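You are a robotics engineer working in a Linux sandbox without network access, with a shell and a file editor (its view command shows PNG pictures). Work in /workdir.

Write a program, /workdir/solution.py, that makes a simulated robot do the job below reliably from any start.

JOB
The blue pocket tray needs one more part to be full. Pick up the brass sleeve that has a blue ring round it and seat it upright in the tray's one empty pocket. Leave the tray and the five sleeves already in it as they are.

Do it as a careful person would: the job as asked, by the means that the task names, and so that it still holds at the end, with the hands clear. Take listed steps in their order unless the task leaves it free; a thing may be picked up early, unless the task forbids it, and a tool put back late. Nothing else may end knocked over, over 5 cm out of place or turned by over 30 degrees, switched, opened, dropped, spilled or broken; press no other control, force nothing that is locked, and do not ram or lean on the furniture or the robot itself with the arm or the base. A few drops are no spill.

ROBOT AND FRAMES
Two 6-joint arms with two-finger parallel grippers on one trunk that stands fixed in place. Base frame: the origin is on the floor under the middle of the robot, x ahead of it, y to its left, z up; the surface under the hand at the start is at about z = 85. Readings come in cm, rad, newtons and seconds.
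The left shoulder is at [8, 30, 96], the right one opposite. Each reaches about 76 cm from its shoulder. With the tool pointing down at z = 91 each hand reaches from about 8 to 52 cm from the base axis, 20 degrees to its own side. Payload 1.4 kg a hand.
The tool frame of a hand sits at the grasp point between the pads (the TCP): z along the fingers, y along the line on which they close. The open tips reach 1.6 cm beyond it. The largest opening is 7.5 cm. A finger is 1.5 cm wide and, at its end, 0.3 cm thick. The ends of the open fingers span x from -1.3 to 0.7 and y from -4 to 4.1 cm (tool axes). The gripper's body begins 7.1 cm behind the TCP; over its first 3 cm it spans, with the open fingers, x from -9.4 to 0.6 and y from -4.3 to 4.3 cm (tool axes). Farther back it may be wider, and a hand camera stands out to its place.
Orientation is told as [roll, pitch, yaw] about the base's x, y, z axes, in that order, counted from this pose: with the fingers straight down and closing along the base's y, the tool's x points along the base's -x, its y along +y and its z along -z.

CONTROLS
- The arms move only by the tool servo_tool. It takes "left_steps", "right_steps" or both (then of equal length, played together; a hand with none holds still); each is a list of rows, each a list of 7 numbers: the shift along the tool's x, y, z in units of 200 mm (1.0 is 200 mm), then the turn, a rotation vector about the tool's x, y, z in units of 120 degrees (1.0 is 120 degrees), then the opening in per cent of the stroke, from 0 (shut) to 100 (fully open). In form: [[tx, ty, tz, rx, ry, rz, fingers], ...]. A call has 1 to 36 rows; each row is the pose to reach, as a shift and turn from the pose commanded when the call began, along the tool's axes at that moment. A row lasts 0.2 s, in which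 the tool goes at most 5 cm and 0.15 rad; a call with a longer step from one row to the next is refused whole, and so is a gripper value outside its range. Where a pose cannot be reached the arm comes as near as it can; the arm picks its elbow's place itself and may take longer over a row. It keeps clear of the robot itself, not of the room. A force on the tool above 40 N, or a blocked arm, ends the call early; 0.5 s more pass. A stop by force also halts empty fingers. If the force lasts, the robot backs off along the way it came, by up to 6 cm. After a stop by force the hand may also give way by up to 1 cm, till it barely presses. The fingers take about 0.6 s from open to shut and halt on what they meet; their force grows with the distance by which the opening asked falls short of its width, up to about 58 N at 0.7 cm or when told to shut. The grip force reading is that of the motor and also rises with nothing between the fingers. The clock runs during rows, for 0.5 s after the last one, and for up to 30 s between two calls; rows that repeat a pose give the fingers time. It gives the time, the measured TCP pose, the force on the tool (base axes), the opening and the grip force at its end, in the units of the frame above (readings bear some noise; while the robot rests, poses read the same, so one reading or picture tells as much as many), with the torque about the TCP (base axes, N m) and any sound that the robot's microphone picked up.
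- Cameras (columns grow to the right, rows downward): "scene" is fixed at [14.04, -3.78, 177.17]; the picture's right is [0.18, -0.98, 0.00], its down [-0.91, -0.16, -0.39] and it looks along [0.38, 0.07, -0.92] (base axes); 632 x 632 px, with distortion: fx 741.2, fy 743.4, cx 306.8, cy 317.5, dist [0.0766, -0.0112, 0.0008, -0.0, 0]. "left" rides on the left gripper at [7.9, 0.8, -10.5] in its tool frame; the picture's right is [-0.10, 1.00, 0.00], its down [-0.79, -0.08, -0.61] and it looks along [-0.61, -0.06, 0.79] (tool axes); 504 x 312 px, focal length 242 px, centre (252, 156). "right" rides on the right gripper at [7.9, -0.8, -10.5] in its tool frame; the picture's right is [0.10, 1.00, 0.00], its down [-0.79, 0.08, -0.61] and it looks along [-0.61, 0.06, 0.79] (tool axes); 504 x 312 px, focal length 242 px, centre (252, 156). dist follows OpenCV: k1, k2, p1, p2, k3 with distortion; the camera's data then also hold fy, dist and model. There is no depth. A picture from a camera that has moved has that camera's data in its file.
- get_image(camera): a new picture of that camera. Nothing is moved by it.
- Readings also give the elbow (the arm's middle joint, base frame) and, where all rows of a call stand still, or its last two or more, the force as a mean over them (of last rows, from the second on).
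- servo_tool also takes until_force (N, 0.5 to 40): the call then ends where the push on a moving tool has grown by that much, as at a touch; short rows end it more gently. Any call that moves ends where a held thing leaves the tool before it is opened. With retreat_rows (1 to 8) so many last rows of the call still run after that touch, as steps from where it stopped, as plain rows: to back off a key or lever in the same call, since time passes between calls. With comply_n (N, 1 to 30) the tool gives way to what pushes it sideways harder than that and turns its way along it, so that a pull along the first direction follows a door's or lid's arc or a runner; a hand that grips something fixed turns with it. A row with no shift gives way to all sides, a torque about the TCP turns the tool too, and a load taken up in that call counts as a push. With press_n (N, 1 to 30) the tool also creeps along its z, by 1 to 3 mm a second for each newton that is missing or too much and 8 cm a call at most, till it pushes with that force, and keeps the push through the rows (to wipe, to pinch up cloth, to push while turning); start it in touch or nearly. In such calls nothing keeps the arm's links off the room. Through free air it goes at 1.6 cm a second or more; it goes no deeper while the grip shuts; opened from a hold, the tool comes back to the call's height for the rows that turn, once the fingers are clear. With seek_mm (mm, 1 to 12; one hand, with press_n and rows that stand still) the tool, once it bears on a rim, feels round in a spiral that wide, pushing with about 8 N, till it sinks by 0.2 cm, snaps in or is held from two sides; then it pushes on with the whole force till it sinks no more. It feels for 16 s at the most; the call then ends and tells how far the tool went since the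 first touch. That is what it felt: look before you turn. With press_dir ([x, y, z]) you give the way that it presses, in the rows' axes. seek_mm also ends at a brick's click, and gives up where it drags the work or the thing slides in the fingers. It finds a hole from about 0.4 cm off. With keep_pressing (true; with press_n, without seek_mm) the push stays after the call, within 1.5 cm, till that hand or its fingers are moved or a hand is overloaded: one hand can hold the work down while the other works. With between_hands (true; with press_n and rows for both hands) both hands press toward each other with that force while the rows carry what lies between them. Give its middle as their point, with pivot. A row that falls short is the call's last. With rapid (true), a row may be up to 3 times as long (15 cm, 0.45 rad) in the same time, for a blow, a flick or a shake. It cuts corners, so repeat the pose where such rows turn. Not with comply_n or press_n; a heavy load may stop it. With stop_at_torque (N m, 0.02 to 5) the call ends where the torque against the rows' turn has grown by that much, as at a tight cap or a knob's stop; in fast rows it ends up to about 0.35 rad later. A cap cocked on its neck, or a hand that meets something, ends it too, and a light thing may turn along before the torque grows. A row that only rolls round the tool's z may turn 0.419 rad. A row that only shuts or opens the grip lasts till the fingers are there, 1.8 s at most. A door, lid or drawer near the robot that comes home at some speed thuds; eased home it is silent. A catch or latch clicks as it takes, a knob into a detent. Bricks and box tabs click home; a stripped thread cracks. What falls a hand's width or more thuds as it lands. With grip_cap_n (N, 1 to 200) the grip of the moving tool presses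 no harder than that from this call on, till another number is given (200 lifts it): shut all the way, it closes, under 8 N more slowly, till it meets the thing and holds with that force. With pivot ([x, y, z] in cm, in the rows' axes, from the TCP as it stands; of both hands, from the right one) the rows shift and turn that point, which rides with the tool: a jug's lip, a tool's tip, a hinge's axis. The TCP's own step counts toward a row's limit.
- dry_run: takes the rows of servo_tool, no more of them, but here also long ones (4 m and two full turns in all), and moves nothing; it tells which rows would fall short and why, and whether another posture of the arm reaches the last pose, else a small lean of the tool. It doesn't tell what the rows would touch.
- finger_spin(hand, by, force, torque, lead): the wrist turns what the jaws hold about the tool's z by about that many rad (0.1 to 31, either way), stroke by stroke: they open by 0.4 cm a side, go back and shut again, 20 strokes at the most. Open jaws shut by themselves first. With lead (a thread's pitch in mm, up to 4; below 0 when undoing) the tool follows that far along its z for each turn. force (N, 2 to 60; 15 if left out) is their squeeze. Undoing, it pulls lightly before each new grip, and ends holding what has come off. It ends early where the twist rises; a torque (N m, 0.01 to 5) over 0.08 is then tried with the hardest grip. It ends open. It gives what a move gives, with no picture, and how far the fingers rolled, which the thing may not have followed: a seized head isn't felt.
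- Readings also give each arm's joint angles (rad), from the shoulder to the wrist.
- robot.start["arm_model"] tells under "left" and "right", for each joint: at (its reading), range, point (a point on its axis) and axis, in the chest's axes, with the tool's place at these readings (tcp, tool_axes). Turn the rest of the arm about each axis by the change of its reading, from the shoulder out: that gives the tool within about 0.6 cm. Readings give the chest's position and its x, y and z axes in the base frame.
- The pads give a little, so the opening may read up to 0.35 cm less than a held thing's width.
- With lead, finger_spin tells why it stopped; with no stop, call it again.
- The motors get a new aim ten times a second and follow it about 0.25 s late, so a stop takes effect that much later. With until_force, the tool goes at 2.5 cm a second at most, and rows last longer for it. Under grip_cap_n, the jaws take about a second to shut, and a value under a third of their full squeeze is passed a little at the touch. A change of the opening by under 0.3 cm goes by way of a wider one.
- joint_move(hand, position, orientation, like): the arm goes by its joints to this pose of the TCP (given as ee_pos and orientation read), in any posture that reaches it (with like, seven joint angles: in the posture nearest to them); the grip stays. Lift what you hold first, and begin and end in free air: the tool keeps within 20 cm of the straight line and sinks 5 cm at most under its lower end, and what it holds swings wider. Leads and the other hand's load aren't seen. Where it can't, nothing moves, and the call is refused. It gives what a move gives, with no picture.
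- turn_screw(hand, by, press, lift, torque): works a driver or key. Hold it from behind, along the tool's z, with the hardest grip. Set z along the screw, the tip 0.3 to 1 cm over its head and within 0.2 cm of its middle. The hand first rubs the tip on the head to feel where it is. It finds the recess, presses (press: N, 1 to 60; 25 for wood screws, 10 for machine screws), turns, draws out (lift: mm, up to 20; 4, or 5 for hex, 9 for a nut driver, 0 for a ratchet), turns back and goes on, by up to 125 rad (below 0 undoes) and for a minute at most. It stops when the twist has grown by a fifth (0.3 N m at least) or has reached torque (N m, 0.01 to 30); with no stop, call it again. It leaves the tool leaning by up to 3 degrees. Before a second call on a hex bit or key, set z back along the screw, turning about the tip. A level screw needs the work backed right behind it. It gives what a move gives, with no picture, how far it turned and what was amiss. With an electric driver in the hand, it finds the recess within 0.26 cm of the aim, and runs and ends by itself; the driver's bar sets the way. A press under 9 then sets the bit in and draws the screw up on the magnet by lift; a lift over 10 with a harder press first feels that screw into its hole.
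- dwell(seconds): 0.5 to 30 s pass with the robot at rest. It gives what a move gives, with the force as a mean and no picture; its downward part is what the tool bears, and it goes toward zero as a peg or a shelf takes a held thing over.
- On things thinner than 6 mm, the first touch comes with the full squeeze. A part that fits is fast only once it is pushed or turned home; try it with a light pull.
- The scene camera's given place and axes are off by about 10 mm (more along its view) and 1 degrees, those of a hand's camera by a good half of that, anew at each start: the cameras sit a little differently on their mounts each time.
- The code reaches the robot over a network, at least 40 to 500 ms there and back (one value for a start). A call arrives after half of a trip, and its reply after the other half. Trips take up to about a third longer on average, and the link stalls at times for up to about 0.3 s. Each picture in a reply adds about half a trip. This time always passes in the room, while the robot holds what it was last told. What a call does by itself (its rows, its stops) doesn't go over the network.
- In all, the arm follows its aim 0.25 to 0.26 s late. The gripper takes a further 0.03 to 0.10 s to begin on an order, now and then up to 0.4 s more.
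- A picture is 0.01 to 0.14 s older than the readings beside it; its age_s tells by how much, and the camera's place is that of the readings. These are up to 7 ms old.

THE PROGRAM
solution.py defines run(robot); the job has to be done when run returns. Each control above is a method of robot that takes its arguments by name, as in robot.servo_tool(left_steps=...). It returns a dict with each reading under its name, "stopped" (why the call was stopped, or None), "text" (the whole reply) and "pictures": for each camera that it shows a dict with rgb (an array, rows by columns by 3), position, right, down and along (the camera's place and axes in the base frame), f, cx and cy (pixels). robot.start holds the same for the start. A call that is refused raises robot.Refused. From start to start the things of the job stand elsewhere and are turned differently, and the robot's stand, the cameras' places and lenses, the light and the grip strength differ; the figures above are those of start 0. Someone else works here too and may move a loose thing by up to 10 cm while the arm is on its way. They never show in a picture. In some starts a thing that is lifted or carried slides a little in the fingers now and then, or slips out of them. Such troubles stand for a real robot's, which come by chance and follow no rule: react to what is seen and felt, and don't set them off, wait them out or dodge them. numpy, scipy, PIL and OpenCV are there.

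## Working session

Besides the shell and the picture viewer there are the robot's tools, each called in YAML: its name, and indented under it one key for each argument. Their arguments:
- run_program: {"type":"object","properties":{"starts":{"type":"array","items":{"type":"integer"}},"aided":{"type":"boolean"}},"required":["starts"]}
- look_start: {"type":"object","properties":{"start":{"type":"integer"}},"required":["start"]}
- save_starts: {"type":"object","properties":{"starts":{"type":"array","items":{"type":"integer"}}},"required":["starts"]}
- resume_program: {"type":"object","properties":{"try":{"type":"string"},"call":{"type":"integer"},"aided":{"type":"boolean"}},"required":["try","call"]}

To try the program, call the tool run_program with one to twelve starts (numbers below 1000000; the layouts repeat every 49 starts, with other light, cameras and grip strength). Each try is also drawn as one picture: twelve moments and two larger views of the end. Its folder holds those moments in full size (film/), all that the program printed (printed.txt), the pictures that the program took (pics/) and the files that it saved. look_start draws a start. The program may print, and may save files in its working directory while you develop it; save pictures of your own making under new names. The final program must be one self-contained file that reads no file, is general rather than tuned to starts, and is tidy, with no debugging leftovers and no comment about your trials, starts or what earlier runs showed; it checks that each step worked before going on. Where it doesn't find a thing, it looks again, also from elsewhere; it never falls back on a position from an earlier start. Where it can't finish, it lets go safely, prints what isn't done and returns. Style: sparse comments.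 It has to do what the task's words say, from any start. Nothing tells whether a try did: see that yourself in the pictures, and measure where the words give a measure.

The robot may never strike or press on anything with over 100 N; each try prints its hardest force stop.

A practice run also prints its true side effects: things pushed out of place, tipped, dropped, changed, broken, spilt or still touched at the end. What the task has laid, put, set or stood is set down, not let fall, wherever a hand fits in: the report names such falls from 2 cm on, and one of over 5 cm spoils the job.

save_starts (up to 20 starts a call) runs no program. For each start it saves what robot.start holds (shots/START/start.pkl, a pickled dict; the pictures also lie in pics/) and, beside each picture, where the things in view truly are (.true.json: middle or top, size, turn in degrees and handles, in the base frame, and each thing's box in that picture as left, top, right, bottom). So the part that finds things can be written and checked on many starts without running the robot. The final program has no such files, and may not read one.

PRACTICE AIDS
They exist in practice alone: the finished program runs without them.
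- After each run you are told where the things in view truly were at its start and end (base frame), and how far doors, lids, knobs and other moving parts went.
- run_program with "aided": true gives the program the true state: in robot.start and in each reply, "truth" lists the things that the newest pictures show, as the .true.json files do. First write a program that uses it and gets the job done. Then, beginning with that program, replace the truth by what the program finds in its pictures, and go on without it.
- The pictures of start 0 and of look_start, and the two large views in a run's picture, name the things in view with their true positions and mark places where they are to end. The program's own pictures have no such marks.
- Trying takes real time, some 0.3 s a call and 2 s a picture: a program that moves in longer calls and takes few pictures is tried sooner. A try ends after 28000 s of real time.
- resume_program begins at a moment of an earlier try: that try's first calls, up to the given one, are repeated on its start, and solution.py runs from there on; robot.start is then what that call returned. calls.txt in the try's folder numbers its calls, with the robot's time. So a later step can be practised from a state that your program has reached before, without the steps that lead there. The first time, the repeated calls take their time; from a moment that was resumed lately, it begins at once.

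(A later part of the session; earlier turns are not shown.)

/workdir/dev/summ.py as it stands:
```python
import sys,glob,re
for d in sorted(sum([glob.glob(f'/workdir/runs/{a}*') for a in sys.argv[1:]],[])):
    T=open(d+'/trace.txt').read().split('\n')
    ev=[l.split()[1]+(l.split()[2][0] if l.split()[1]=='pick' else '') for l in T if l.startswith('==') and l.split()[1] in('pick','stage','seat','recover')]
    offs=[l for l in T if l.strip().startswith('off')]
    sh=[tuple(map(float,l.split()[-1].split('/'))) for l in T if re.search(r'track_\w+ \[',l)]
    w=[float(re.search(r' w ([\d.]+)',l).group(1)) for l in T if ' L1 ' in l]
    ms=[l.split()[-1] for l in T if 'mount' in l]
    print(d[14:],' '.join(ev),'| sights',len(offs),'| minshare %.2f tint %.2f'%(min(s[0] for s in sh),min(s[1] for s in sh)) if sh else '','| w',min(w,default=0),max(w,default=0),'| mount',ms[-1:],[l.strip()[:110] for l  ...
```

run_program:
  starts: [515,516,517,518,519,520,521,522,523,524,526,527]

```text
start 515: the program ran to its end; ended at 170 s after 85 calls; force stops 0; side effects: none; picture: runs/017_start515/film.png
truly, at the start (base frame, cm): blue-ringed brass sleeve middle [59.0, -15.1, 88.2], turned -168.0 degrees; front middle pocket top [55.1, 18.8, 85.6], turned -90.0 degrees; turned brass sleeve middle [55.1, 26.3, 88.9], turned -90.0 degrees; pocket tray middle [59.0, 18.8, 85.8], turned -90.0 degrees; turned brass sleeve middle [62.9, 26.3, 88.9], turned -74.0 degrees; turned brass sleeve middle [55.1, 11.3, 88.9], turned -90.0 degrees; turned brass sleeve middle [62.9, 18.8, 88.9], turned -90.0 degrees; turned brass sleeve middle [62.9, 11.3, 88.9], turned -27.0 degrees; cleaning cloth middle [81.0, -22.0, 85.3], its own corners [[74.3, -16.1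, 85.1], [74.2, -16.7, 85.3], [74.6, -16.6, 85.4], [74.9, -16.2, 85.6]], 27% lying open; parts scale tare button middle [72.9, 2.3, 86.9], slid to -0.0 (shut 0.0, open 0.2); offcut tin middle [76.0, -53.5, 88.0], turned -90.0 degrees
truly, at the end (base frame, cm): blue-ringed brass sleeve middle [55.3, 18.8, 88.8], turned -115.0 degrees; front middle pocket top [55.1, 18.8, 85.6], turned -90.0 degrees; turned brass sleeve middle [55.1, 26.3, 88.9], turned -90.0 degrees; turned brass sleeve middle [55.1, 11.3, 88.9], turned -90.0 degrees; pocket tray middle [59.0, 18.8, 85.8], turned -90.0 degrees; turned brass sleeve middle [62.9, 26.3, 88.9], turned -74.0 degrees; turned brass sleeve middle [62.9, 18.8, 88.9], turned -90.0 degrees; turned brass sleeve middle [62.9, 11.3, 88.9], turned -27.0 degrees
truly, parts that move: parts scale tare button slides from 0 (shut) to 2 (open) mm: -0 at the start, -0 to -0 on the way, -0 at the end; gauge plunger slides from 0 (shut) to 52 (open) mm: -0 at the start, -0 to -0 on the way, -0 at the end; ram back button slides from 0 (shut) to 4 (open) mm: -0 at the start, -0 to -0 on the way, -0 at the end; ram out button slides from 0 (shut) to 4 (open) mm: -0 at the start, -0 to -0 on the way, -0 at the end; slide out button slides from 0 (shut) to 4 (open) mm: -0 at the start, -0 to -0 on the way, -0 at the end; slide back button slides from 0 (shut) to 4 (open) mm: -0 at the start, -0 to -0 on the way, -0 at the end; clamp release button slides from 0 (shut) to 4 (open) mm: -0 at the start, -0 to -0 on the way, -0 at the end; clamp button slides from 0 (shut) to 4 (open) mm: -0 at the start, -0 to -0 on the way, -0 at the end
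The sleeve is seated in the pocket.

start 516: the program ran to its end; ended at 133 s after 63 calls; force stops 0; side effects: none; picture: runs/017_start516/film.png
truly, at the start (base frame, cm): blue-ringed brass sleeve middle [76.1, 6.6, 88.2], turned 173.0 degrees; front middle pocket top [55.1, 34.0, 85.6], turned -90.0 degrees; turned brass sleeve middle [55.1, 26.5, 88.9], turned -90.0 degrees; turned brass sleeve middle [55.1, 41.5, 88.9], turned -90.0 degrees; pocket tray middle [59.0, 34.0, 85.8], turned -90.0 degrees; turned brass sleeve middle [62.9, 26.5, 88.9], turned -27.0 degrees; turned brass sleeve middle [62.9, 34.0, 88.9], turned -90.0 degrees; turned brass sleeve middle [62.9, 41.5, 88.9], turned -74.0 degrees; parts scale tare button middle [72.9, 17.5, 86.9], slid to -0.0 (shut 0.0, open 0.2); parts scale middle [81.5, 23.0, 85.9], turned -90.0 degrees
truly, at the end (base frame, cm): blue-ringed brass sleeve middle [55.3, 34.0, 88.8], turned -166.0 degrees; front middle pocket top [55.1, 34.0, 85.6], turned -90.0 degrees; turned brass sleeve middle [55.1, 26.5, 88.9], turned -90.0 degrees; turned brass sleeve middle [55.1, 41.5, 88.9], turned -90.0 degrees; pocket tray middle [59.0, 34.0, 85.8], turned -90.0 degrees; turned brass sleeve middle [62.9, 34.0, 88.9], turned -90.0 degrees; turned brass sleeve middle [62.9, 26.5, 88.9], turned -27.0 degrees; turned brass sleeve middle [62.9, 41.5, 88.9], turned -74.0 degrees
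truly, parts that move: parts scale tare button slides from 0 (shut) to 2 (open) mm: -0 at the start, -0 to -0 on the way, -0 at the end; slide back button slides from 0 (shut) to 4 (open) mm: -0 at the start, -0 to -0 on the way, -0 at the end; cycle start button slides from 0 (shut) to 4 (open) mm: -0 at the start, -0 to -0 on the way, -0 at the end; slide out button slides from 0 (shut) to 4 (open) mm: -0 at the start, -0 to -0 on the way, -0 at the end; ram back button slides from 0 (shut) to 4 (open) mm: -0 at the start, -0 to -0 on the way, -0 at the end; clamp button slides from 0 (shut) to 4 (open) mm: -0 at the start, -0 to -0 on the way, -0 at the end; ram out button slides from 0 (shut) to 4 (open) mm: -0 at the start, -0 to -0 on the way, -0 at the end; clamp release button slides from 0 (shut) to 4 (open) mm: -0 at the start, -0 to -0 on the way, -0 at the end
The sleeve is seated in the pocket.

start 517: the program ran to its end; ended at 590 s after 273 calls; force stops 0; side effects: none; picture: runs/017_start517/film.png
truly, at the start (base frame, cm): blue-ringed brass sleeve middle [60.1, -6.7, 88.2], turned 110.0 degrees; front middle pocket top [60.1, 16.8, 85.6], turned -90.0 degrees; turned brass sleeve middle [60.1, 24.3, 88.9], turned -90.0 degrees; pocket tray middle [64.0, 16.8, 85.8], turned -90.0 degrees; turned brass sleeve middle [67.9, 24.3, 88.9], turned -74.0 degrees; turned brass sleeve middle [60.1, 9.3, 88.9], turned -90.0 degrees; turned brass sleeve middle [67.9, 16.8, 88.9], turned -90.0 degrees; turned brass sleeve middle [67.9, 9.3, 88.9], turned -27.0 degrees
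truly, at the end (base frame, cm): blue-ringed brass sleeve middle [61.3, -6.7, 88.2], turned 116.0 degrees; front middle pocket top [60.1, 16.8, 85.6], turned -90.0 degrees; turned brass sleeve middle [60.1, 24.3, 88.9], turned -90.0 degrees; turned brass sleeve middle [60.1, 9.3, 88.9], turned -90.0 degrees; pocket tray middle [64.0, 16.8, 85.8], turned -90.0 degrees; turned brass sleeve middle [67.9, 24.3, 88.9], turned -74.0 degrees; turned brass sleeve middle [67.9, 16.8, 88.9], turned -90.0 degrees
truly, parts that move: parts scale tare button slides from 0 (shut) to 2 (open) mm: -0 at the start, -0 to -0 on the way, -0 at the end; slide out button slides from 0 (shut) to 4 (open) mm: -0 at the start, -0 to -0 on the way, -0 at the end; ram back button slides from 0 (shut) to 4 (open) mm: -0 at the start, -0 to -0 on the way, -0 at the end; slide back button slides from 0 (shut) to 4 (open) mm: -0 at the start, -0 to -0 on the way, -0 at the end; ram out button slides from 0 (shut) to 4 (open) mm: -0 at the start, -0 to -0 on the way, -0 at the end; gauge plunger slides from 0 (shut) to 52 (open) mm: -0 at the start, -0 to -0 on the way, -0 at the end
Not done: the ringed sleeve is not seated in the tray.

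start 518: the program ran to its end; ended at 73 s after 38 calls; force stops 0; side effects: none; picture: runs/017_start518/film.png
truly, at the start (base frame, cm): blue-ringed brass sleeve middle [52.3, 7.7, 88.2], turned 128.0 degrees; front middle pocket top [50.1, 25.6, 85.6], turned -90.0 degrees; turned brass sleeve middle [50.1, 33.1, 88.9], turned -90.0 degrees; pocket tray middle [54.0, 25.6, 85.8], turned -90.0 degrees; turned brass sleeve middle [50.1, 18.1, 88.9], turned -90.0 degrees; turned brass sleeve middle [57.9, 33.1, 88.9], turned -74.0 degrees; turned brass sleeve middle [57.9, 25.6, 88.9], turned -90.0 degrees; turned brass sleeve middle [57.9, 18.1, 88.9], turned -27.0 degrees; parts scale tare button middle [67.9, 9.1, 86.9], slid to -0.0 (shut 0.0, open 0.2); parts scale middle [76.5, 14.6, 85.9], turned -90.0 degrees; cleaning cloth middle [76.0, -12.0, 85.3], its own corners [[69.3, -6.1, 85.1], [69.2, -6.7, 85.3], [69.6, -6.6, 85.4], [69.9, -6.2, 85.6]], 27% lying open
truly, at the end (base frame, cm): blue-ringed brass sleeve middle [50.2, 25.6, 88.8], turned 129.0 degrees; front middle pocket top [50.1, 25.6, 85.6], turned -90.0 degrees; turned brass sleeve middle [50.1, 33.1, 88.9], turned -90.0 degrees; turned brass sleeve middle [50.1, 18.1, 88.9], turned -90.0 degrees; pocket tray middle [54.0, 25.6, 85.8], turned -90.0 degrees; turned brass sleeve middle [57.9, 33.1, 88.9], turned -74.0 degrees; turned brass sleeve middle [57.9, 25.6, 88.9], turned -90.0 degrees; turned brass sleeve middle [57.9, 18.1, 88.9], turned -27.0 degrees; offcut tin middle [71.0, -43.5, 88.0], turned -90.0 degrees
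truly, parts that move: parts scale tare button slides from 0 (shut) to 2 (open) mm: -0 at the start, -0 to -0 on the way, -0 at the end; slide out button slides from 0 (shut) to 4 (open) mm: -0 at the start, -0 to -0 on the way, -0 at the end; slide back button slides from 0 (shut) to 4 (open) mm: -0 at the start, -0 to -0 on the way, -0 at the end; ram back button slides from 0 (shut) to 4 (open) mm: -0 at the start, -0 to -0 on the way, -0 at the end; ram out button slides from 0 (shut) to 4 (open) mm: -0 at the start, -0 to -0 on the way, -0 at the end
The sleeve is seated in the pocket.

start 519: the program ran to its end; ended at 73 s after 38 calls; force stops 0; side effects: none; picture: runs/017_start519/film.png
truly, at the start (base frame, cm): blue-ringed brass sleeve middle [56.2, 11.1, 88.2], turned 23.0 degrees; front middle pocket top [55.1, 34.0, 85.6], turned -90.0 degrees; turned brass sleeve middle [55.1, 26.5, 88.9], turned -90.0 degrees; turned brass sleeve middle [55.1, 41.5, 88.9], turned -90.0 degrees; pocket tray middle [59.0, 34.0, 85.8], turned -90.0 degrees; turned brass sleeve middle [62.9, 26.5, 88.9], turned -27.0 degrees; turned brass sleeve middle [62.9, 34.0, 88.9], turned -90.0 degrees; turned brass sleeve middle [62.9, 41.5, 88.9], turned -74.0 degrees; parts scale tare button middle [72.9, 17.5, 86.9], slid to -0.0 (shut 0.0, open 0.2); parts scale middle [81.5, 23.0, 85.9], turned -90.0 degrees; cleaning cloth middle [81.0, -17.0, 85.3], its own corners [[74.3, -11.1, 85.1], [74.2, -11.7, 85.3], [74.6, -11.6, 85.4], [74.9, -11.2, 85.6]], 27% lying open
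truly, at the end (base frame, cm): blue-ringed brass sleeve middle [55.3, 33.9, 88.8], turned 46.0 degrees; front middle pocket top [55.1, 34.0, 85.6], turned -90.0 degrees; turned brass sleeve middle [55.1, 26.5, 88.9], turned -90.0 degrees; turned brass sleeve middle [55.1, 41.5, 88.9], turned -90.0 degrees; pocket tray middle [59.0, 34.0, 85.8], turned -90.0 degrees; turned brass sleeve middle [62.9, 34.0, 88.9], turned -90.0 degrees; turned brass sleeve middle [62.9, 26.5, 88.9], turned -27.0 degrees; turned brass sleeve middle [62.9, 41.5, 88.9], turned -74.0 degrees
truly, parts that move: parts scale tare button slides from 0 (shut) to 2 (open) mm: -0 at the start, -0 to -0 on the way, -0 at the end; slide back button slides from 0 (shut) to 4 (open) mm: -0 at the start, -0 to -0 on the way, -0 at the end; slide out button slides from 0 (shut) to 4 (open) mm: -0 at the start, -0 to -0 on the way, -0 at the end; ram back button slides from 0 (shut) to 4 (open) mm: -0 at the start, -0 to -0 on the way, -0 at the end
The sleeve is seated in the pocket.

start 520: the program ran to its end; ended at 122 s after 63 calls; force stops 0; side effects: none; picture: runs/017_start520/film.png
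truly, at the start (base frame, cm): blue-ringed brass sleeve middle [64.6, 1.5, 88.2], turned -11.0 degrees; front middle pocket top [55.1, 30.0, 85.6], turned -90.0 degrees; turned brass sleeve middle [55.1, 37.5, 88.9], turned -90.0 degrees; turned brass sleeve middle [55.1, 22.5, 88.9], turned -90.0 degrees; pocket tray middle [59.0, 30.0, 85.8], turned -90.0 degrees; turned brass sleeve middle [62.9, 30.0, 88.9], turned -90.0 degrees; turned brass sleeve middle [62.9, 37.5, 88.9], turned -74.0 degrees; turned brass sleeve middle [62.9, 22.5, 88.9], turned -27.0 degrees; parts scale tare button middle [72.9, 13.5, 86.9], slid to -0.0 (shut 0.0, open 0.2); parts scale middle [81.5, 19.0, 85.9], turned -90.0 degrees; spanner middle [74.5, -57.0, 85.4], turned -86.0 degrees; cleaning cloth middle [81.0, -12.0, 85.3], its own corners [[74.3, -6.1, 85.1], [74.2, -6.7, 85.3], [74.6, -6.6, 85.4], [74.9, -6.2, 85.6]], 27% lying open
truly, at the end (base frame, cm): blue-ringed brass sleeve middle [55.3, 29.9, 88.8], turned 16.0 degrees; front middle pocket top [55.1, 30.0, 85.6], turned -90.0 degrees; turned brass sleeve middle [55.1, 37.5, 88.9], turned -90.0 degrees; turned brass sleeve middle [55.1, 22.5, 88.9], turned -90.0 degrees; pocket tray middle [59.0, 30.0, 85.8], turned -90.0 degrees; turned brass sleeve middle [62.9, 30.0, 88.9], turned -90.0 degrees; turned brass sleeve middle [62.9, 37.5, 88.9], turned -74.0 degrees; turned brass sleeve middle [62.9, 22.5, 88.9], turned -27.0 degrees
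truly, parts that move: parts scale tare button slides from 0 (shut) to 2 (open) mm: -0 at the start, -0 to -0 on the way, -0 at the end; slide back button slides from 0 (shut) to 4 (open) mm: -0 at the start, -0 to -0 on the way, -0 at the end; ram back button slides from 0 (shut) to 4 (open) mm: -0 at the start, -0 to -0 on the way, -0 at the end; ram out button slides from 0 (shut) to 4 (open) mm: -0 at the start, -0 to -0 on the way, -0 at the end; feeder emergency stop slides from 0 (shut) to 8 (open) mm: 0 at the start, 0 to 0 on the way, 0 at the end; cycle start button slides from 0 (shut) to 4 (open) mm: -0 at the start, -0 to -0 on the way, -0 at the end; slide out button slides from 0 (shut) to 4 (open) mm: -0 at the start, -0 to -0 on the way, -0 at the end; clamp button slides from 0 (shut) to 4 (open) mm: -0 at the start, -0 to -0 on the way, -0 at the end
The sleeve is seated in the pocket.

start 521: the program ran to its end; ended at 92 s after 42 calls; force stops 0; side effects: none; picture: runs/017_start521/film.png
truly, at the start (base frame, cm): blue-ringed brass sleeve middle [55.9, -7.4, 88.2], turned 178.0 degrees; front middle pocket top [50.1, 27.8, 85.6], turned -90.0 degrees; turned brass sleeve middle [50.1, 35.3, 88.9], turned -90.0 degrees; turned brass sleeve middle [50.1, 20.3, 88.9], turned -90.0 degrees; pocket tray middle [54.0, 27.8, 85.8], turned -90.0 degrees; turned brass sleeve middle [57.9, 27.8, 88.9], turned -90.0 degrees; turned brass sleeve middle [57.9, 35.3, 88.9], turned -74.0 degrees; turned brass sleeve middle [57.9, 20.3, 88.9], turned -27.0 degrees; parts scale tare button middle [67.9, 11.3, 86.9], slid to -0.0 (shut 0.0, open 0.2); offcut tin middle [71.0, -48.5, 88.0], turned -90.0 degrees; cleaning cloth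 middle [76.0, -17.0, 85.3], its own corners [[69.3, -11.1, 85.1], [69.2, -11.7, 85.3], [69.6, -11.6, 85.4], [69.9, -11.2, 85.6]], 27% lying open; parts scale middle [76.5, 16.8, 85.9], turned -90.0 degrees; spanner middle [69.5, -62.0, 85.4], turned -86.0 degrees
truly, at the end (base frame, cm): blue-ringed brass sleeve middle [50.3, 27.7, 88.8], turned -145.0 degrees; front middle pocket top [50.1, 27.8, 85.6], turned -90.0 degrees; turned brass sleeve middle [50.1, 35.3, 88.9], turned -90.0 degrees; turned brass sleeve middle [50.1, 20.3, 88.9], turned -90.0 degrees; pocket tray middle [54.0, 27.8, 85.8], turned -90.0 degrees; turned brass sleeve middle [57.9, 27.8, 88.9], turned -90.0 degrees; turned brass sleeve middle [57.9, 35.3, 88.9], turned -74.0 degrees; turned brass sleeve middle [57.9, 20.3, 88.9], turned -27.0 degrees; parts scale tare button middle [67.9, 11.3, 86.9], slid to -0.0 (shut 0.0, open 0.2)
truly, parts that move: parts scale tare button slides from 0 (shut) to 2 (open) mm: -0 at the start, -0 to -0 on the way, -0 at the end; slide out button slides from 0 (shut) to 4 (open) mm: -0 at the start, -0 to -0 on the way, -0 at the end; gauge plunger slides from 0 (shut) to 52 (open) mm: -0 at the start, -0 to -0 on the way, -0 at the end; slide back button slides from 0 (shut) to 4 (open) mm: -0 at the start, -0 to -0 on the way, -0 at the end; feeder emergency stop slides from 0 (shut) to 8 (open) mm: 0 at the start, 0 to 0 on the way, 0 at the end; ram back button slides from 0 (shut) to 4 (open) mm: -0 at the start, -0 to -0 on the way, -0 at the end; clamp release button slides from 0 (shut) to 4 (open) mm: -0 at the start, -0 to -0 on the way, -0 at the end; clamp button slides from 0 (shut) to 4 (open) mm: -0 at the start, -0 to -0 on the way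, -0 at the end
The sleeve is seated in the pocket.

start 522: the program ran to its end; ended at 120 s after 65 calls; force stops 0; side effects: none; picture: runs/017_start522/film.png
truly, at the start (base frame, cm): blue-ringed brass sleeve middle [58.0, -7.5, 88.2], turned -124.0 degrees; front middle pocket top [50.1, 25.0, 85.6], turned -90.0 degrees; turned brass sleeve middle [50.1, 32.5, 88.9], turned -90.0 degrees; pocket tray middle [54.0, 25.0, 85.8], turned -90.0 degrees; turned brass sleeve middle [50.1, 17.5, 88.9], turned -90.0 degrees; turned brass sleeve middle [57.9, 32.5, 88.9], turned -74.0 degrees; turned brass sleeve middle [57.9, 25.0, 88.9], turned -90.0 degrees; turned brass sleeve middle [57.9, 17.5, 88.9], turned -27.0 degrees; parts scale tare button middle [67.9, 8.5, 86.9], slid to -0.0 (shut 0.0, open 0.2); offcut tin middle [71.0, -48.5, 88.0], turned -90.0 degrees; cleaning cloth middle [76.0, -17.0, 85.3], its own corners [[69.3, -11.1, 85.1], [69.2, -11.7, 85.3], [69.6, -11.6, 85.4], [69.9, -11.2, 85.6]], 27% lying open; parts scale middle [76.5, 14.0, 85.9], turned -90.0 degrees; spanner middle [69.5, -62.0, 85.4], turned -86.0 degrees
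truly, at the end (base frame, cm): blue-ringed brass sleeve middle [50.2, 24.9, 88.8], turned -89.0 degrees; front middle pocket top [50.1, 25.0, 85.6], turned -90.0 degrees; turned brass sleeve middle [50.1, 32.5, 88.9], turned -90.0 degrees; turned brass sleeve middle [50.1, 17.5, 88.9], turned -90.0 degrees; pocket tray middle [54.0, 25.0, 85.8], turned -90.0 degrees; turned brass sleeve middle [57.9, 32.5, 88.9], turned -74.0 degrees; turned brass sleeve middle [57.9, 25.0, 88.9], turned -90.0 degrees; turned brass sleeve middle [57.9, 17.5, 88.9], turned -27.0 degrees
truly, parts that move: parts scale tare button slides from 0 (shut) to 2 (open) mm: -0 at the start, -0 to -0 on the way, -0 at the end; ram out button slides from 0 (shut) to 4 (open) mm: -0 at the start, -0 to -0 on the way, -0 at the end; ram back button slides from 0 (shut) to 4 (open) mm: -0 at the start, -0 to -0 on the way, -0 at the end; slide out button slides from 0 (shut) to 4 (open) mm: -0 at the start, -0 to -0 on the way, -0 at the end; feeder emergency stop slides from 0 (shut) to 8 (open) mm: 0 at the start, 0 to 0 on the way, 0 at the end; slide back button slides from 0 (shut) to 4 (open) mm: -0 at the start, -0 to -0 on the way, -0 at the end; cycle start button slides from 0 (shut) to 4 (open) mm: -0 at the start, -0 to -0 on the way, -0 at the end; clamp button slides from 0 (shut) to 4 (open) mm: -0 at the start, -0 to -0 on the way, -0 at the end
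The sleeve is seated in the pocket.

start 523: the program ran to its end; ended at 78 s after 38 calls; force stops 0; side effects: none; picture: runs/017_start523/film.png
truly, at the start (base frame, cm): blue-ringed brass sleeve middle [51.8, 4.4, 88.2], turned -157.0 degrees; front middle pocket top [55.1, 30.3, 85.6], turned -90.0 degrees; turned brass sleeve middle [55.1, 22.8, 88.9], turned -90.0 degrees; turned brass sleeve middle [55.1, 37.8, 88.9], turned -90.0 degrees; pocket tray middle [59.0, 30.3, 85.8], turned -90.0 degrees; turned brass sleeve middle [62.9, 30.3, 88.9], turned -90.0 degrees; turned brass sleeve middle [62.9, 22.8, 88.9], turned -27.0 degrees; turned brass sleeve middle [62.9, 37.8, 88.9], turned -74.0 degrees; parts scale tare button middle [72.9, 13.8, 86.9], slid to -0.0 (shut 0.0, open 0.2); parts scale middle [81.5, 19.3, 85.9], turned -90.0 degrees
truly, at the end (base frame, cm): blue-ringed brass sleeve middle [55.2, 30.2, 88.8], turned -126.0 degrees; front middle pocket top [55.1, 30.3, 85.6], turned -90.0 degrees; turned brass sleeve middle [55.1, 37.8, 88.9], turned -90.0 degrees; turned brass sleeve middle [55.1, 22.8, 88.9], turned -90.0 degrees; pocket tray middle [59.0, 30.3, 85.8], turned -90.0 degrees; turned brass sleeve middle [62.9, 30.3, 88.9], turned -90.0 degrees; turned brass sleeve middle [62.9, 37.8, 88.9], turned -74.0 degrees; turned brass sleeve middle [62.9, 22.8, 88.9], turned -27.0 degrees
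truly, parts that move: parts scale tare button slides from 0 (shut) to 2 (open) mm: -0 at the start, -0 to -0 on the way, -0 at the end; slide back button slides from 0 (shut) to 4 (open) mm: -0 at the start, -0 to -0 on the way, -0 at the end
The sleeve is seated in the pocket.

start 524: the program ran to its end; ended at 126 s after 64 calls; force stops 0; side effects: none; picture: runs/017_start524/film.png
truly, at the start (base frame, cm): blue-ringed brass sleeve middle [70.6, -15.4, 88.2], turned 63.0 degrees; front middle pocket top [55.1, 18.8, 85.6], turned -90.0 degrees; turned brass sleeve middle [55.1, 26.3, 88.9], turned -90.0 degrees; pocket tray middle [59.0, 18.8, 85.8], turned -90.0 degrees; turned brass sleeve middle [62.9, 26.3, 88.9], turned -74.0 degrees; turned brass sleeve middle [55.1, 11.3, 88.9], turned -90.0 degrees; turned brass sleeve middle [62.9, 18.8, 88.9], turned -90.0 degrees; turned brass sleeve middle [62.9, 11.3, 88.9], turned -27.0 degrees; cleaning cloth middle [81.0, -22.0, 85.3], its own corners [[74.3, -16.1, 85.1], [74.2, -16.7, 85.3], [74.6, -16.6, 85.4], [74.9, -16.2, 85.6]], 27% lying open; parts scale tare button middle [72.9, 2.3, 86.9], slid to -0.0 (shut 0.0, open 0.2); offcut tin middle [76.0, -53.5, 88.0], turned -90.0 degrees; brass offcut middle [76.0, -53.5, 85.7], turned -90.0 degrees
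truly, at the end (base frame, cm): blue-ringed brass sleeve middle [55.3, 18.8, 88.8], turned 113.0 degrees; front middle pocket top [55.1, 18.8, 85.6], turned -90.0 degrees; turned brass sleeve middle [55.1, 26.3, 88.9], turned -90.0 degrees; turned brass sleeve middle [55.1, 11.3, 88.9], turned -90.0 degrees; pocket tray middle [59.0, 18.8, 85.8], turned -90.0 degrees; turned brass sleeve middle [62.9, 26.3, 88.9], turned -74.0 degrees; turned brass sleeve middle [62.9, 18.8, 88.9], turned -90.0 degrees; turned brass sleeve middle [62.9, 11.3, 88.9], turned -27.0 degrees
truly, parts that move: parts scale tare button slides from 0 (shut) to 2 (open) mm: -0 at the start, -0 to -0 on the way, -0 at the end; gauge plunger slides from 0 (shut) to 52 (open) mm: -0 at the start, -0 to -0 on the way, -0 at the end; feeder emergency stop slides from 0 (shut) to 8 (open) mm: 0 at the start, 0 to 0 on the way, 0 at the end; ram out button slides from 0 (shut) to 4 (open) mm: -0 at the start, -0 to -0 on the way, -0 at the end; ram back button slides from 0 (shut) to 4 (open) mm: -0 at the start, -0 to -0 on the way, -0 at the end; slide out button slides from 0 (shut) to 4 (open) mm: -0 at the start, -0 to -0 on the way, -0 at the end; slide back button slides from 0 (shut) to 4 (open) mm: -0 at the start, -0 to -0 on the way, -0 at the end; counter reset button slides from 0 (shut) to 4 (open) mm: -0 at the start, -0 to -0 on the way, -0 at the end
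The sleeve is seated in the pocket.

start 526: the program ran to its end; ended at 85 s after 40 calls; force stops 0; side effects: none; picture: runs/017_start526/film.png
truly, at the start (base frame, cm): blue-ringed brass sleeve middle [44.6, 3.1, 88.2], turned -142.0 degrees; front middle pocket top [50.1, 20.0, 85.6], turned -90.0 degrees; turned brass sleeve middle [50.1, 27.5, 88.9], turned -90.0 degrees; pocket tray middle [54.0, 20.0, 85.8], turned -90.0 degrees; turned brass sleeve middle [57.9, 27.5, 88.9], turned -74.0 degrees; turned brass sleeve middle [50.1, 12.5, 88.9], turned -90.0 degrees; turned brass sleeve middle [57.9, 20.0, 88.9], turned -90.0 degrees; turned brass sleeve middle [57.9, 12.5, 88.9], turned -27.0 degrees; cleaning cloth middle [76.0, -22.0, 85.3], its own corners [[69.3, -16.1, 85.1], [69.2, -16.7, 85.3], [69.6, -16.6, 85.4], [69.9, -16.2, 85.6]], 27% lying open; parts scale tare button middle [67.9, 3.5, 86.9], slid to -0.0 (shut 0.0, open 0.2); offcut tin middle [71.0, -53.5, 88.0], turned -90.0 degrees; brass sleeve middle [72.5, 56.0, 88.3], turned 145.0 degrees; parts scale middle [76.5, 9.0, 85.9], turned -90.0 degrees
truly, at the end (base frame, cm): blue-ringed brass sleeve middle [50.2, 19.9, 88.8], turned -108.0 degrees; front middle pocket top [50.1, 20.0, 85.6], turned -90.0 degrees; turned brass sleeve middle [50.1, 27.5, 88.9], turned -90.0 degrees; turned brass sleeve middle [50.1, 12.4, 88.9], turned -90.0 degrees; turned brass sleeve middle [57.9, 27.5, 88.9], turned -74.0 degrees; pocket tray middle [54.0, 20.0, 85.8], turned -90.0 degrees; turned brass sleeve middle [57.9, 20.0, 88.9], turned -90.0 degrees; turned brass sleeve middle [57.9, 12.5, 88.9], turned -27.0 degrees
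truly, parts that move: parts scale tare button slides from 0 (shut) to 2 (open) mm: -0 at the start, -0 to -0 on the way, -0 at the end
The sleeve is seated in the pocket.

start 527: the program ran to its end; ended at 88 s after 38 calls; force stops 0; side effects: none; picture: runs/017_start527/film.png
truly, at the start (base frame, cm): blue-ringed brass sleeve middle [49.5, 6.5, 88.2], turned 134.0 degrees; front middle pocket top [55.1, 27.2, 85.6], turned -90.0 degrees; turned brass sleeve middle [55.1, 34.7, 88.9], turned -90.0 degrees; turned brass sleeve middle [55.1, 19.7, 88.9], turned -90.0 degrees; pocket tray middle [59.0, 27.2, 85.8], turned -90.0 degrees; turned brass sleeve middle [62.9, 27.2, 88.9], turned -90.0 degrees; turned brass sleeve middle [62.9, 34.7, 88.9], turned -74.0 degrees; turned brass sleeve middle [62.9, 19.7, 88.9], turned -27.0 degrees
truly, at the end (base frame, cm): blue-ringed brass sleeve middle [55.2, 27.1, 88.8], turned 158.0 degrees; front middle pocket top [55.1, 27.2, 85.6], turned -90.0 degrees; turned brass sleeve middle [55.1, 34.7, 88.9], turned -90.0 degrees; turned brass sleeve middle [55.1, 19.7, 88.9], turned -90.0 degrees; pocket tray middle [59.0, 27.2, 85.8], turned -90.0 degrees; turned brass sleeve middle [62.9, 34.7, 88.9], turned -74.0 degrees; turned brass sleeve middle [62.9, 27.2, 88.9], turned -90.0 degrees; turned brass sleeve middle [62.9, 19.7, 88.9], turned -27.0 degrees
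truly, parts that move: parts scale tare button slides from 0 (shut) to 2 (open) mm: -0 at the start, -0 to -0 on the way, -0 at the end
The sleeve is seated in the pocket.
```

```bash
cd /workdir; cat runs/017_start517/printed.txt; ls runs/017_start517; python3 dev/summ.py 017; python3 dev/ev.py 017; head -150 runs/017_start517/trace.txt | cut -c1-190
```

```text
Not done: the ringed sleeve is not seated in the tray.
calls.txt
film
film.png
log.pkl
pics
printed.txt
solution.py
trace.txt
017_start515 pickr stage pickl seat | sights 14 | minshare 0.83 tint 0.60 | w 5.3 5.38 | mount ['0.85'] []
017_start516 pickl stage pickl seat | sights 4 | minshare 0.79 tint 0.61 | w 5.4 5.4 | mount ['0.92'] []
017_start517 pickr stage pickr stage pickr stage pickr stage pickr stage pickr stage pickr stage pickr stage pickr stage pickr stage recover | sights 0 | minshare 0.87 tint 0.95 | w 5.3 5.33 | mount ['0.74'] []
017_start518 pickl seat | sights 4 | minshare 0.79 tint 0.62 | w 5.36 5.37 | mount ['0.85'] []
017_start519 pickl seat | sights 4 | minshare 0.82 tint 0.62 | w 5.32 5.32 | mount ['0.88'] []
017_start520 pickl stage pickl seat | sights 4 | minshare 0.79 tint 0.62 | w 5.38 5.38 | mount ['0.85'] []
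017_start521 pickl seat | sights 6 | minshare 0.80 tint 0.61 | w 5.4 5.4 | mount ['0.9'] []
017_start522 pickr stage pickl seat | sights 4 | minshare 0.83 tint 0.60 | w 5.3 5.39 | mount ['0.87'] []
017_start523 pickl seat | sights 4 | minshare 0.83 tint 0.64 | w 5.36 5.36 | mount ['0.85'] []
017_start524 pickr stage pickl seat | sights 4 | minshare 0.81 tint 0.62 | w 5.31 5.38 | mount ['0.87'] []
017_start526 pickl seat | sights 5 | minshare 0.77 tint 0.61 | w 5.34 5.36 | mount ['0.85'] []
017_start527 pickl seat | sights 4 | minshare 0.83 tint 0.60 | w 5.31 5.31 | mount ['0.91'] []
017_start515 pick off 0.4 tray off 0.8 []
017_start516 pick off 0.8 tray off 0.6 ['#19:0.37cm/0.6deg']
017_start517 pick off 0.6 tray off 0.5 ['#10:0.16cm/3.4deg', '#20:0.37cm/1.3deg', '#89:0.14cm/3.4deg']
017_start518 pick off 0.8 tray off 0.6 []
017_start519 pick off 0.5 tray off 0.8 ['#9:0.71cm/2.9deg', '#11:0.34cm/1.4deg']
017_start520 pick off 0.5 tray off 0.7 []
017_start521 pick off 0.4 tray off 0.6 []
017_start522 pick off 0.2 tray off 0.6 ['#20:0.68cm/3.2deg', '#21:0.32cm/2.0deg']
017_start523 pick off 1.1 tray off 1.2 []
017_start524 pick off 0.9 tray off 1.0 ['#21:0.40cm/0.9deg']
017_start526 pick off 0.4 tray off 0.7 []
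017_start527 pick off 0.9 tray off 0.7 ['#9:0.49cm/3.2deg']
== step
  mv l t5 [ 30.98  31.49 101.  ] tilt 29 err [-0.04  0.01  0.05] rot 0.4 q3 2.04 w 7.5 L0 skew [0. 0. 0.]
  mv r t10 [ 30.98 -31.51 101.  ] tilt 29 err [-0.04  0.01  0.1 ] rot 0.3 q3 2.04 w 7.5 L0 skew [0. 0. 0.]
    #0 c3 scene
      find_tray [61.39 19.02 87.55] lean 0.2 yaw 1 0.84/0.95
== inspect left
  mv l t19 [ 52.39  18.91 101.05] tilt 26 err [-0.02 -0.06 -0.17] rot 0.3 q3 0.95 w 7.5 L0 skew [0. 0. 0.]
    #1 c5 left
      mount [-0.4   0.26  0.42] 0.73
      track_tray [59.95 16.76 85.09] lean 2.0 yaw -2 0.89/0.97
      track_sleeve None
      find_sleeve [60.43 -8.32 83.22] lean 0.4 yaw 0 0.88/0.95
== search_sleeve left
  mv l t26 [ 30.98  31.49 101.  ] tilt 27 err [-0.02  0.02  0.12] rot 0.3 q3 2.00 w 7.5 L0 skew [ 0. -2. -0.]
    #2 c7 scene
      find_tray [61.38 19.02 87.56] lean 0.2 yaw 1 0.83/0.95
  mv r t34 [ 52.2  -11.04  98.5 ] tilt 29 err [-0.04  0.1  -0.05] rot 0.2 q3 1.01 w 7.5 L0 skew [0. 0. 0.]
    #3 c9 right
      mount [-0.5  -0.05  0.27] 0.85
      track_sleeve [61.03 -5.51 86.05] lean 2.9 yaw 3 0.97/0.95
== pick right 0.38936833448654334
  mv r t36 [57.   -7.45 95.7 ] tilt 37 err [0.24 0.18 0.33] rot 1.0 q3 1.00 w 7.5 L0 skew [ 1.  2. -1.]
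    #4 c11 right
      track_sleeve [60.47 -5.9  85.98] lean 1.4 yaw 0 0.96/0.99
  mv r t38 [58.23 -6.85 93.51] tilt 38 err [-0.18 -0.31 -0.52] rot 0.7 q3 1.03 w 7.5 L0 skew [ 1.  3. -1.]
    #5 c13 right
      track_sleeve [60.46 -6.16 85.93] lean 0.7 yaw -1 0.97/0.99
  mv r t40 [59.46 -6.57 91.69] tilt 38 err [0.22 0.24 0.18] rot 0.5 q3 0.96 w 7.5 L0 skew [ 1.  3. -1.]
    #6 c15 right
      track_sleeve [60.37 -6.11 86.  ] lean 0.3 yaw 0 0.99/0.99
  mv r t42 [60.35 -6.12 90.3 ] tilt 38 err [-0.05 -0.02  0.03] rot 0.1 q3 0.94 w 7.5 L0 skew [ 1.  3. -1.]
    #7 c17 right
      track_sleeve [60.37 -6.19 85.97] lean 0.1 yaw -0 0.90/0.99
    #8 c19 right
      track_sleeve [60.33 -6.08 85.98] lean 0.2 yaw 0 0.92/0.99
  mv r t46 [59.1  -6.69 93.55] tilt 38 err [-0.12 -0.02 -1.08] rot 1.3 q3 0.95 w 5.33 L1 skew [ 1.  4. -1.]
    #9 c21 right
      track_sleeve [58.97 -6.67 88.11] lean 0.1 yaw 0 0.94/0.99
== stage right left
  mv r t50 [59.69 -3.37 93.57] tilt 37 err [0.08 0.13 0.45] rot 0.7 q3 0.59 w 5.33 L1 skew [ 1.  4. -1.]
    #10 c23 right
      track_sleeve [59.99 -3.15 89.49] lean 4.0 yaw 5 0.99/0.99
  mv r t52 [59.77 -3.33 91.81] tilt 34 err [-0.28 -0.29 -0.46] rot 0.9 q3 0.59 w 5.33 L1 skew [ 1.  4. -1.]
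== set_down 0.8388495468888806 7.5
  mv r t53 [59.49 -3.62 89.91] tilt 35 err [0.03 0.14 0.87] rot 0.4 q3 0.65 w 5.33 L1 skew [ 1.  4. -1.]
  mv r t55 [59.52 -3.48 90.68] tilt 35 err [-0.15  0.05 -0.14] rot 0.3 q3 0.67 w 5.33 L0 skew [ 1.  4. -1.]
  mv r t59 [58.18 -4.04 95.36] tilt 35 err [-0.07 -0.05 -0.12] rot 0.2 q3 0.57 w 7.5 L0 skew [ 1.  4. -1.]
== step
== inspect left
  mv r t71 [ 30.98 -31.51 101.  ] tilt 32 err [-0.36 -0.04 -0.1 ] rot 0.3 q3 2.10 w 7.5 L0 skew [ 1.  4. -1.]
  mv l t76 [51.5  16.99 98.87] tilt 24 err [ 0.02  0.01 -0.06] rot 0.2 q3 1.02 w 7.5 L0 skew [ 0. -2. -0.]
    #11 c32 left
      mount [-0.4   0.26  0.42] 0.73
      track_tray [60.54 16.55 85.32] lean 0.2 yaw -2 0.89/0.96
      track_sleeve None
      find_sleeve [58.63 -4.46 84.65] lean 0.4 yaw 0 0.92/0.97
== search_sleeve left
  mv l t82 [ 30.98  31.49 101.  ] tilt 27 err [0.05 0.04 0.16] rot 0.2 q3 2.00 w 7.5 L0 skew [ 0. -2. -0.]
    #12 c34 scene
      find_tray [61.4  19.02 87.53] lean 0.2 yaw 1 0.83/0.95
  mv r t91 [51.91 -8.82 98.5 ] tilt 30 err [-0.08  0.09 -0.14] rot 0.2 q3 1.03 w 7.5 L0 skew [ 1.  4. -1.]
    #13 c36 right
      track_sleeve [59.24 -3.42 85.64] lean 0.5 yaw 4 0.96/0.96
== pick right 0.43223778664946394
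  mv r t93 [55.54 -5.17 95.61] tilt 39 err [-0.14 -0.03 -0.3 ] rot 0.6 q3 1.11 w 7.5 L0 skew [ 1.  4. -1.]
    #14 c38 right
      track_sleeve [59.07 -3.47 85.91] lean 0.2 yaw 0 0.97/0.99
  mv r t95 [56.97 -4.41 93.49] tilt 39 err [0.28 0.05 0.16] rot 0.6 q3 1.05 w 7.5 L0 skew [ 1.  4. -1.]
    #15 c40 right
      track_sleeve [59.09 -3.42 86.02] lean 0.2 yaw 0 0.99/0.99
  mv r t97 [58.17 -3.85 91.8 ] tilt 39 err [0.3  0.08 0.08] rot 0.5 q3 0.98 w 7.5 L0 skew [ 1.  4. -1.]
    #16 c42 right
      track_sleeve [59.15 -3.48 85.98] lean 0.3 yaw -0 0.95/0.99
  mv r t99 [59.17 -3.47 90.28] tilt 39 err [-0.04 -0.02  0.03] rot 0.2 q3 0.95 w 7.5 L0 skew [ 1.  4. -1.]
    #17 c44 right
      track_sleeve [59.19 -3.49 86.04] lean 0.1 yaw -0 0.91/0.99
    #18 c46 right
      track_sleeve [59.17 -3.44 86.01] lean 0.3 yaw 0 0.95/0.99
  mv r t103 [58.03 -4.05 93.6 ] tilt 39 err [-0.05  0.01 -0.49] rot 0.4 q3 0.95 w 5.3 L1 skew [ 1.  4. -1.]
    #19 c48 right
      track_sleeve [57.93 -4.03 88.78] lean 0.3 yaw 0 0.99/0.99
== stage right left
  mv r t107 [61.64 -6.47 93.61] tilt 39 err [0.05 0.05 0.42] rot 0.5 q3 0.64 w 5.33 L1 skew [ 1.  4. -1.]
    #20 c50 right
      track_sleeve [61.79 -6.37 89.32] lean 1.8 yaw -1 0.99/0.99
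  mv r t108 [61.66 -6.47 92.08] tilt 37 err [0.12 0.13 0.35] rot 0.7 q3 0.64 w 5.33 L1 skew [ 1.  4. -1.]
== set_down 1.6531474563254847 7.5
  mv r t110 [61.78 -6.34 90.18] tilt 38 err [0.18 0.1  0.84] rot 0.7 q3 0.73 w 5.33 L1 skew [ 1.  4. -1.]
  mv r t112 [61.96 -6.24 90.92] tilt 39 err [-0.15  0.09 -0.09] rot 0.2 q3 0.76 w 5.33 L0 skew [ 1.  4. -1.]
  mv r t116 [60.43 -6.73 95.59] tilt 39 err [-0.08 -0.02 -0.54] rot 1.0 q3 0.68 w 7.5 L0 skew [ 1.  4. -1.]
== step
== inspect left
  mv r t129 [ 30.98 -31.51 101.  ] tilt 32 err [-0.19  0.03 -0.02] rot 0.2 q3 2.10 w 7.5 L0 skew [ 1.  4. -1.]
  mv l t134 [51.49 16.93 98.78] tilt 25 err [-0.01 -0.04 -0.14] rot 0.1 q3 1.05 w 7.5 L0 skew [ 0. -2. -0.]
    #21 c59 left
      mount [-0.4   0.26  0.42] 0.73
      track_tray [60.52 16.58 85.29] lean 0.2 yaw -2 0.88/0.96
      track_sleeve None
      find_sleeve [60.87 -7.02 84.71] lean 0.1 yaw 0 0.91/0.97
== search_sleeve left
  mv l t140 [ 30.98  31.49 101.  ] tilt 27 err [0.03 0.01 0.11] rot 0.2 q3 2.01 w 7.5 L0 skew [ 0. -2. -0.]
    #22 c61 scene
      find_tray [61.38 19.02 87.57] lean 0.2 yaw 1 0.83/0.95
  mv r t149 [ 54.41 -11.04  98.5 ] tilt 30 err [-0.02  0.12 -0.03] rot 0.2 q3 0.88 w 7.5 L0 skew [ 1.  4. -1.]
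    #23 c63 right
      track_sleeve [61.78 -6.2  85.56] lean 0.4 yaw 4 0.96/0.96
== pick right 0.37338581201880194
  mv r t152 [58.03 -7.73 95.56] tilt 39 err [-0.13 -0.14 -0.35] rot 0.7 q3 1.01 w 7.5 L0 skew [ 2.  4. -1.]
    #24 c65 right
      track_sleeve [61.66 -6.23 85.9 ] lean 0.2 yaw 0 0.97/0.99
  mv r t153 [59.52 -7.05 93.47] tilt 39 err [0.14 0.08 0.12] rot 0.6 q3 0.95 w 7.5 L0 skew [ 1.  4. -1.]
    #25 c67 right
      track_sleeve [61.64 -6.21 85.96] lean 0.2 yaw 0 0.99/0.99
  mv r t155 [60.69 -6.58 91.74] tilt 39 err [ 0.08 -0.03  0.13] rot 0.3 q3 0.88 w 7.5 L0 skew [ 1.  4. -1.]
    #26 c69 right
      track_sleeve [61.69 -6.26 85.98] lean 0.1 yaw -0 0.99/0.99
  mv r t157 [61.69 -6.25 90.28] tilt 39 err [ 0.06 -0.01  0.07] rot 0.1 q3 0.81 w 7.5 L0 skew [ 1.  4. -1.]
    #27 c71 right
      track_sleeve [61.72 -6.29 86.01] lean 0.0 yaw -0 0.91/0.99
    #28 c73 right
      track_sleeve [61.71 -6.22 86.  ] lean 0.1 yaw 0 0.92/0.99
  mv r t162 [58.09 -7.8  93.55] tilt 39 err [ 0.16  0.05 -0.34] rot 0.3 q3 1.08 w 5.33 L1 skew [ 1.  4. -1.]
    #29 c75 right
      track_sleeve [58.19 -7.71 88.86] lean 0.3 yaw 0 0.99/0.99
== stage right left
  mv r t165 [59.7  -3.41 93.57] tilt 39 err [-0.04  0.25  0.44] rot 0.7 q3 0.72 w 5.33 L1 skew [ 1.  4. -1.]
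    #30 c77 right
      track_sleeve [59.68 -3.1  89.66] lean 0.6 yaw 5 0.98/0.99
  mv r t167 [59.7  -3.42 91.67] tilt 39 err [ 0.01 -0.2  -0.66] rot 1.0 q3 0.81 w 5.33 L1 skew [ 1.  4. -1.]
== set_down 0.6396420149549016 7.5
  mv r t169 [59.71 -3.62 89.77] tilt 38 err [0.36 0.28 0.89] rot 1.3 q3 0.85 w 5.33 L1 skew [ 1.  4. -1.]
  mv r t171 [60.07 -3.34 90.56] tilt 39 err [-0.05  0.05 -0.19] rot 0.2 q3 0.85 w 5.33 L0 skew [ 1.  4. -1.]
  mv r t174 [58.62 -3.92 95.14] tilt 39 err [-0.05  0.08 -0.55] rot 0.7 q3 0.80 w 7.5 L0 skew [ 1.  4. -1.]
== step
== inspect left
  mv r t188 [ 30.98 -31.51 101.  ] tilt 32 err [-0.08  0.04  0.11] rot 0.3 q3 2.09 w 7.5 L0 skew [ 1.  4. -1.]
  mv l t193 [51.48 16.93 98.76] tilt 25 err [-0.   -0.08 -0.15] rot 0.2 q3 1.05 w 7.5 L0 skew [ 0. -2. -0.]
    #31 c86 left
      mount [-0.4   0.26  0.42] 0.73
      track_tray [60.47 16.58 85.27] lean 0.0 yaw -2 0.88/0.96
      track_sleeve None
      find_sleeve [59.25 -4.07 84.67] lean 0.4 yaw 0 0.90/0.97
== search_sleeve left
  mv l t199 [ 30.98  31.49 101.  ] tilt 27 err [0.01 0.04 0.19] rot 0.2 q3 2.00 w 7.5 L0 skew [ 0. -2. -0.]
    #32 c88 scene
      find_tray [61.39 19.02 87.56] lean 0.2 yaw 1 0.83/0.95
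  mv r t208 [52.82 -8.37 98.5 ] tilt 30 err [ 0.02  0.14 -0.07] rot 0.2 q3 0.93 w 7.5 L0 skew [ 1.  4. -1.]
    #33 c90 right
      track_sleeve [60.02 -3.17 85.61] lean 0.4 yaw 4 0.96/0.96
== pick right 0.43280543862401544
```

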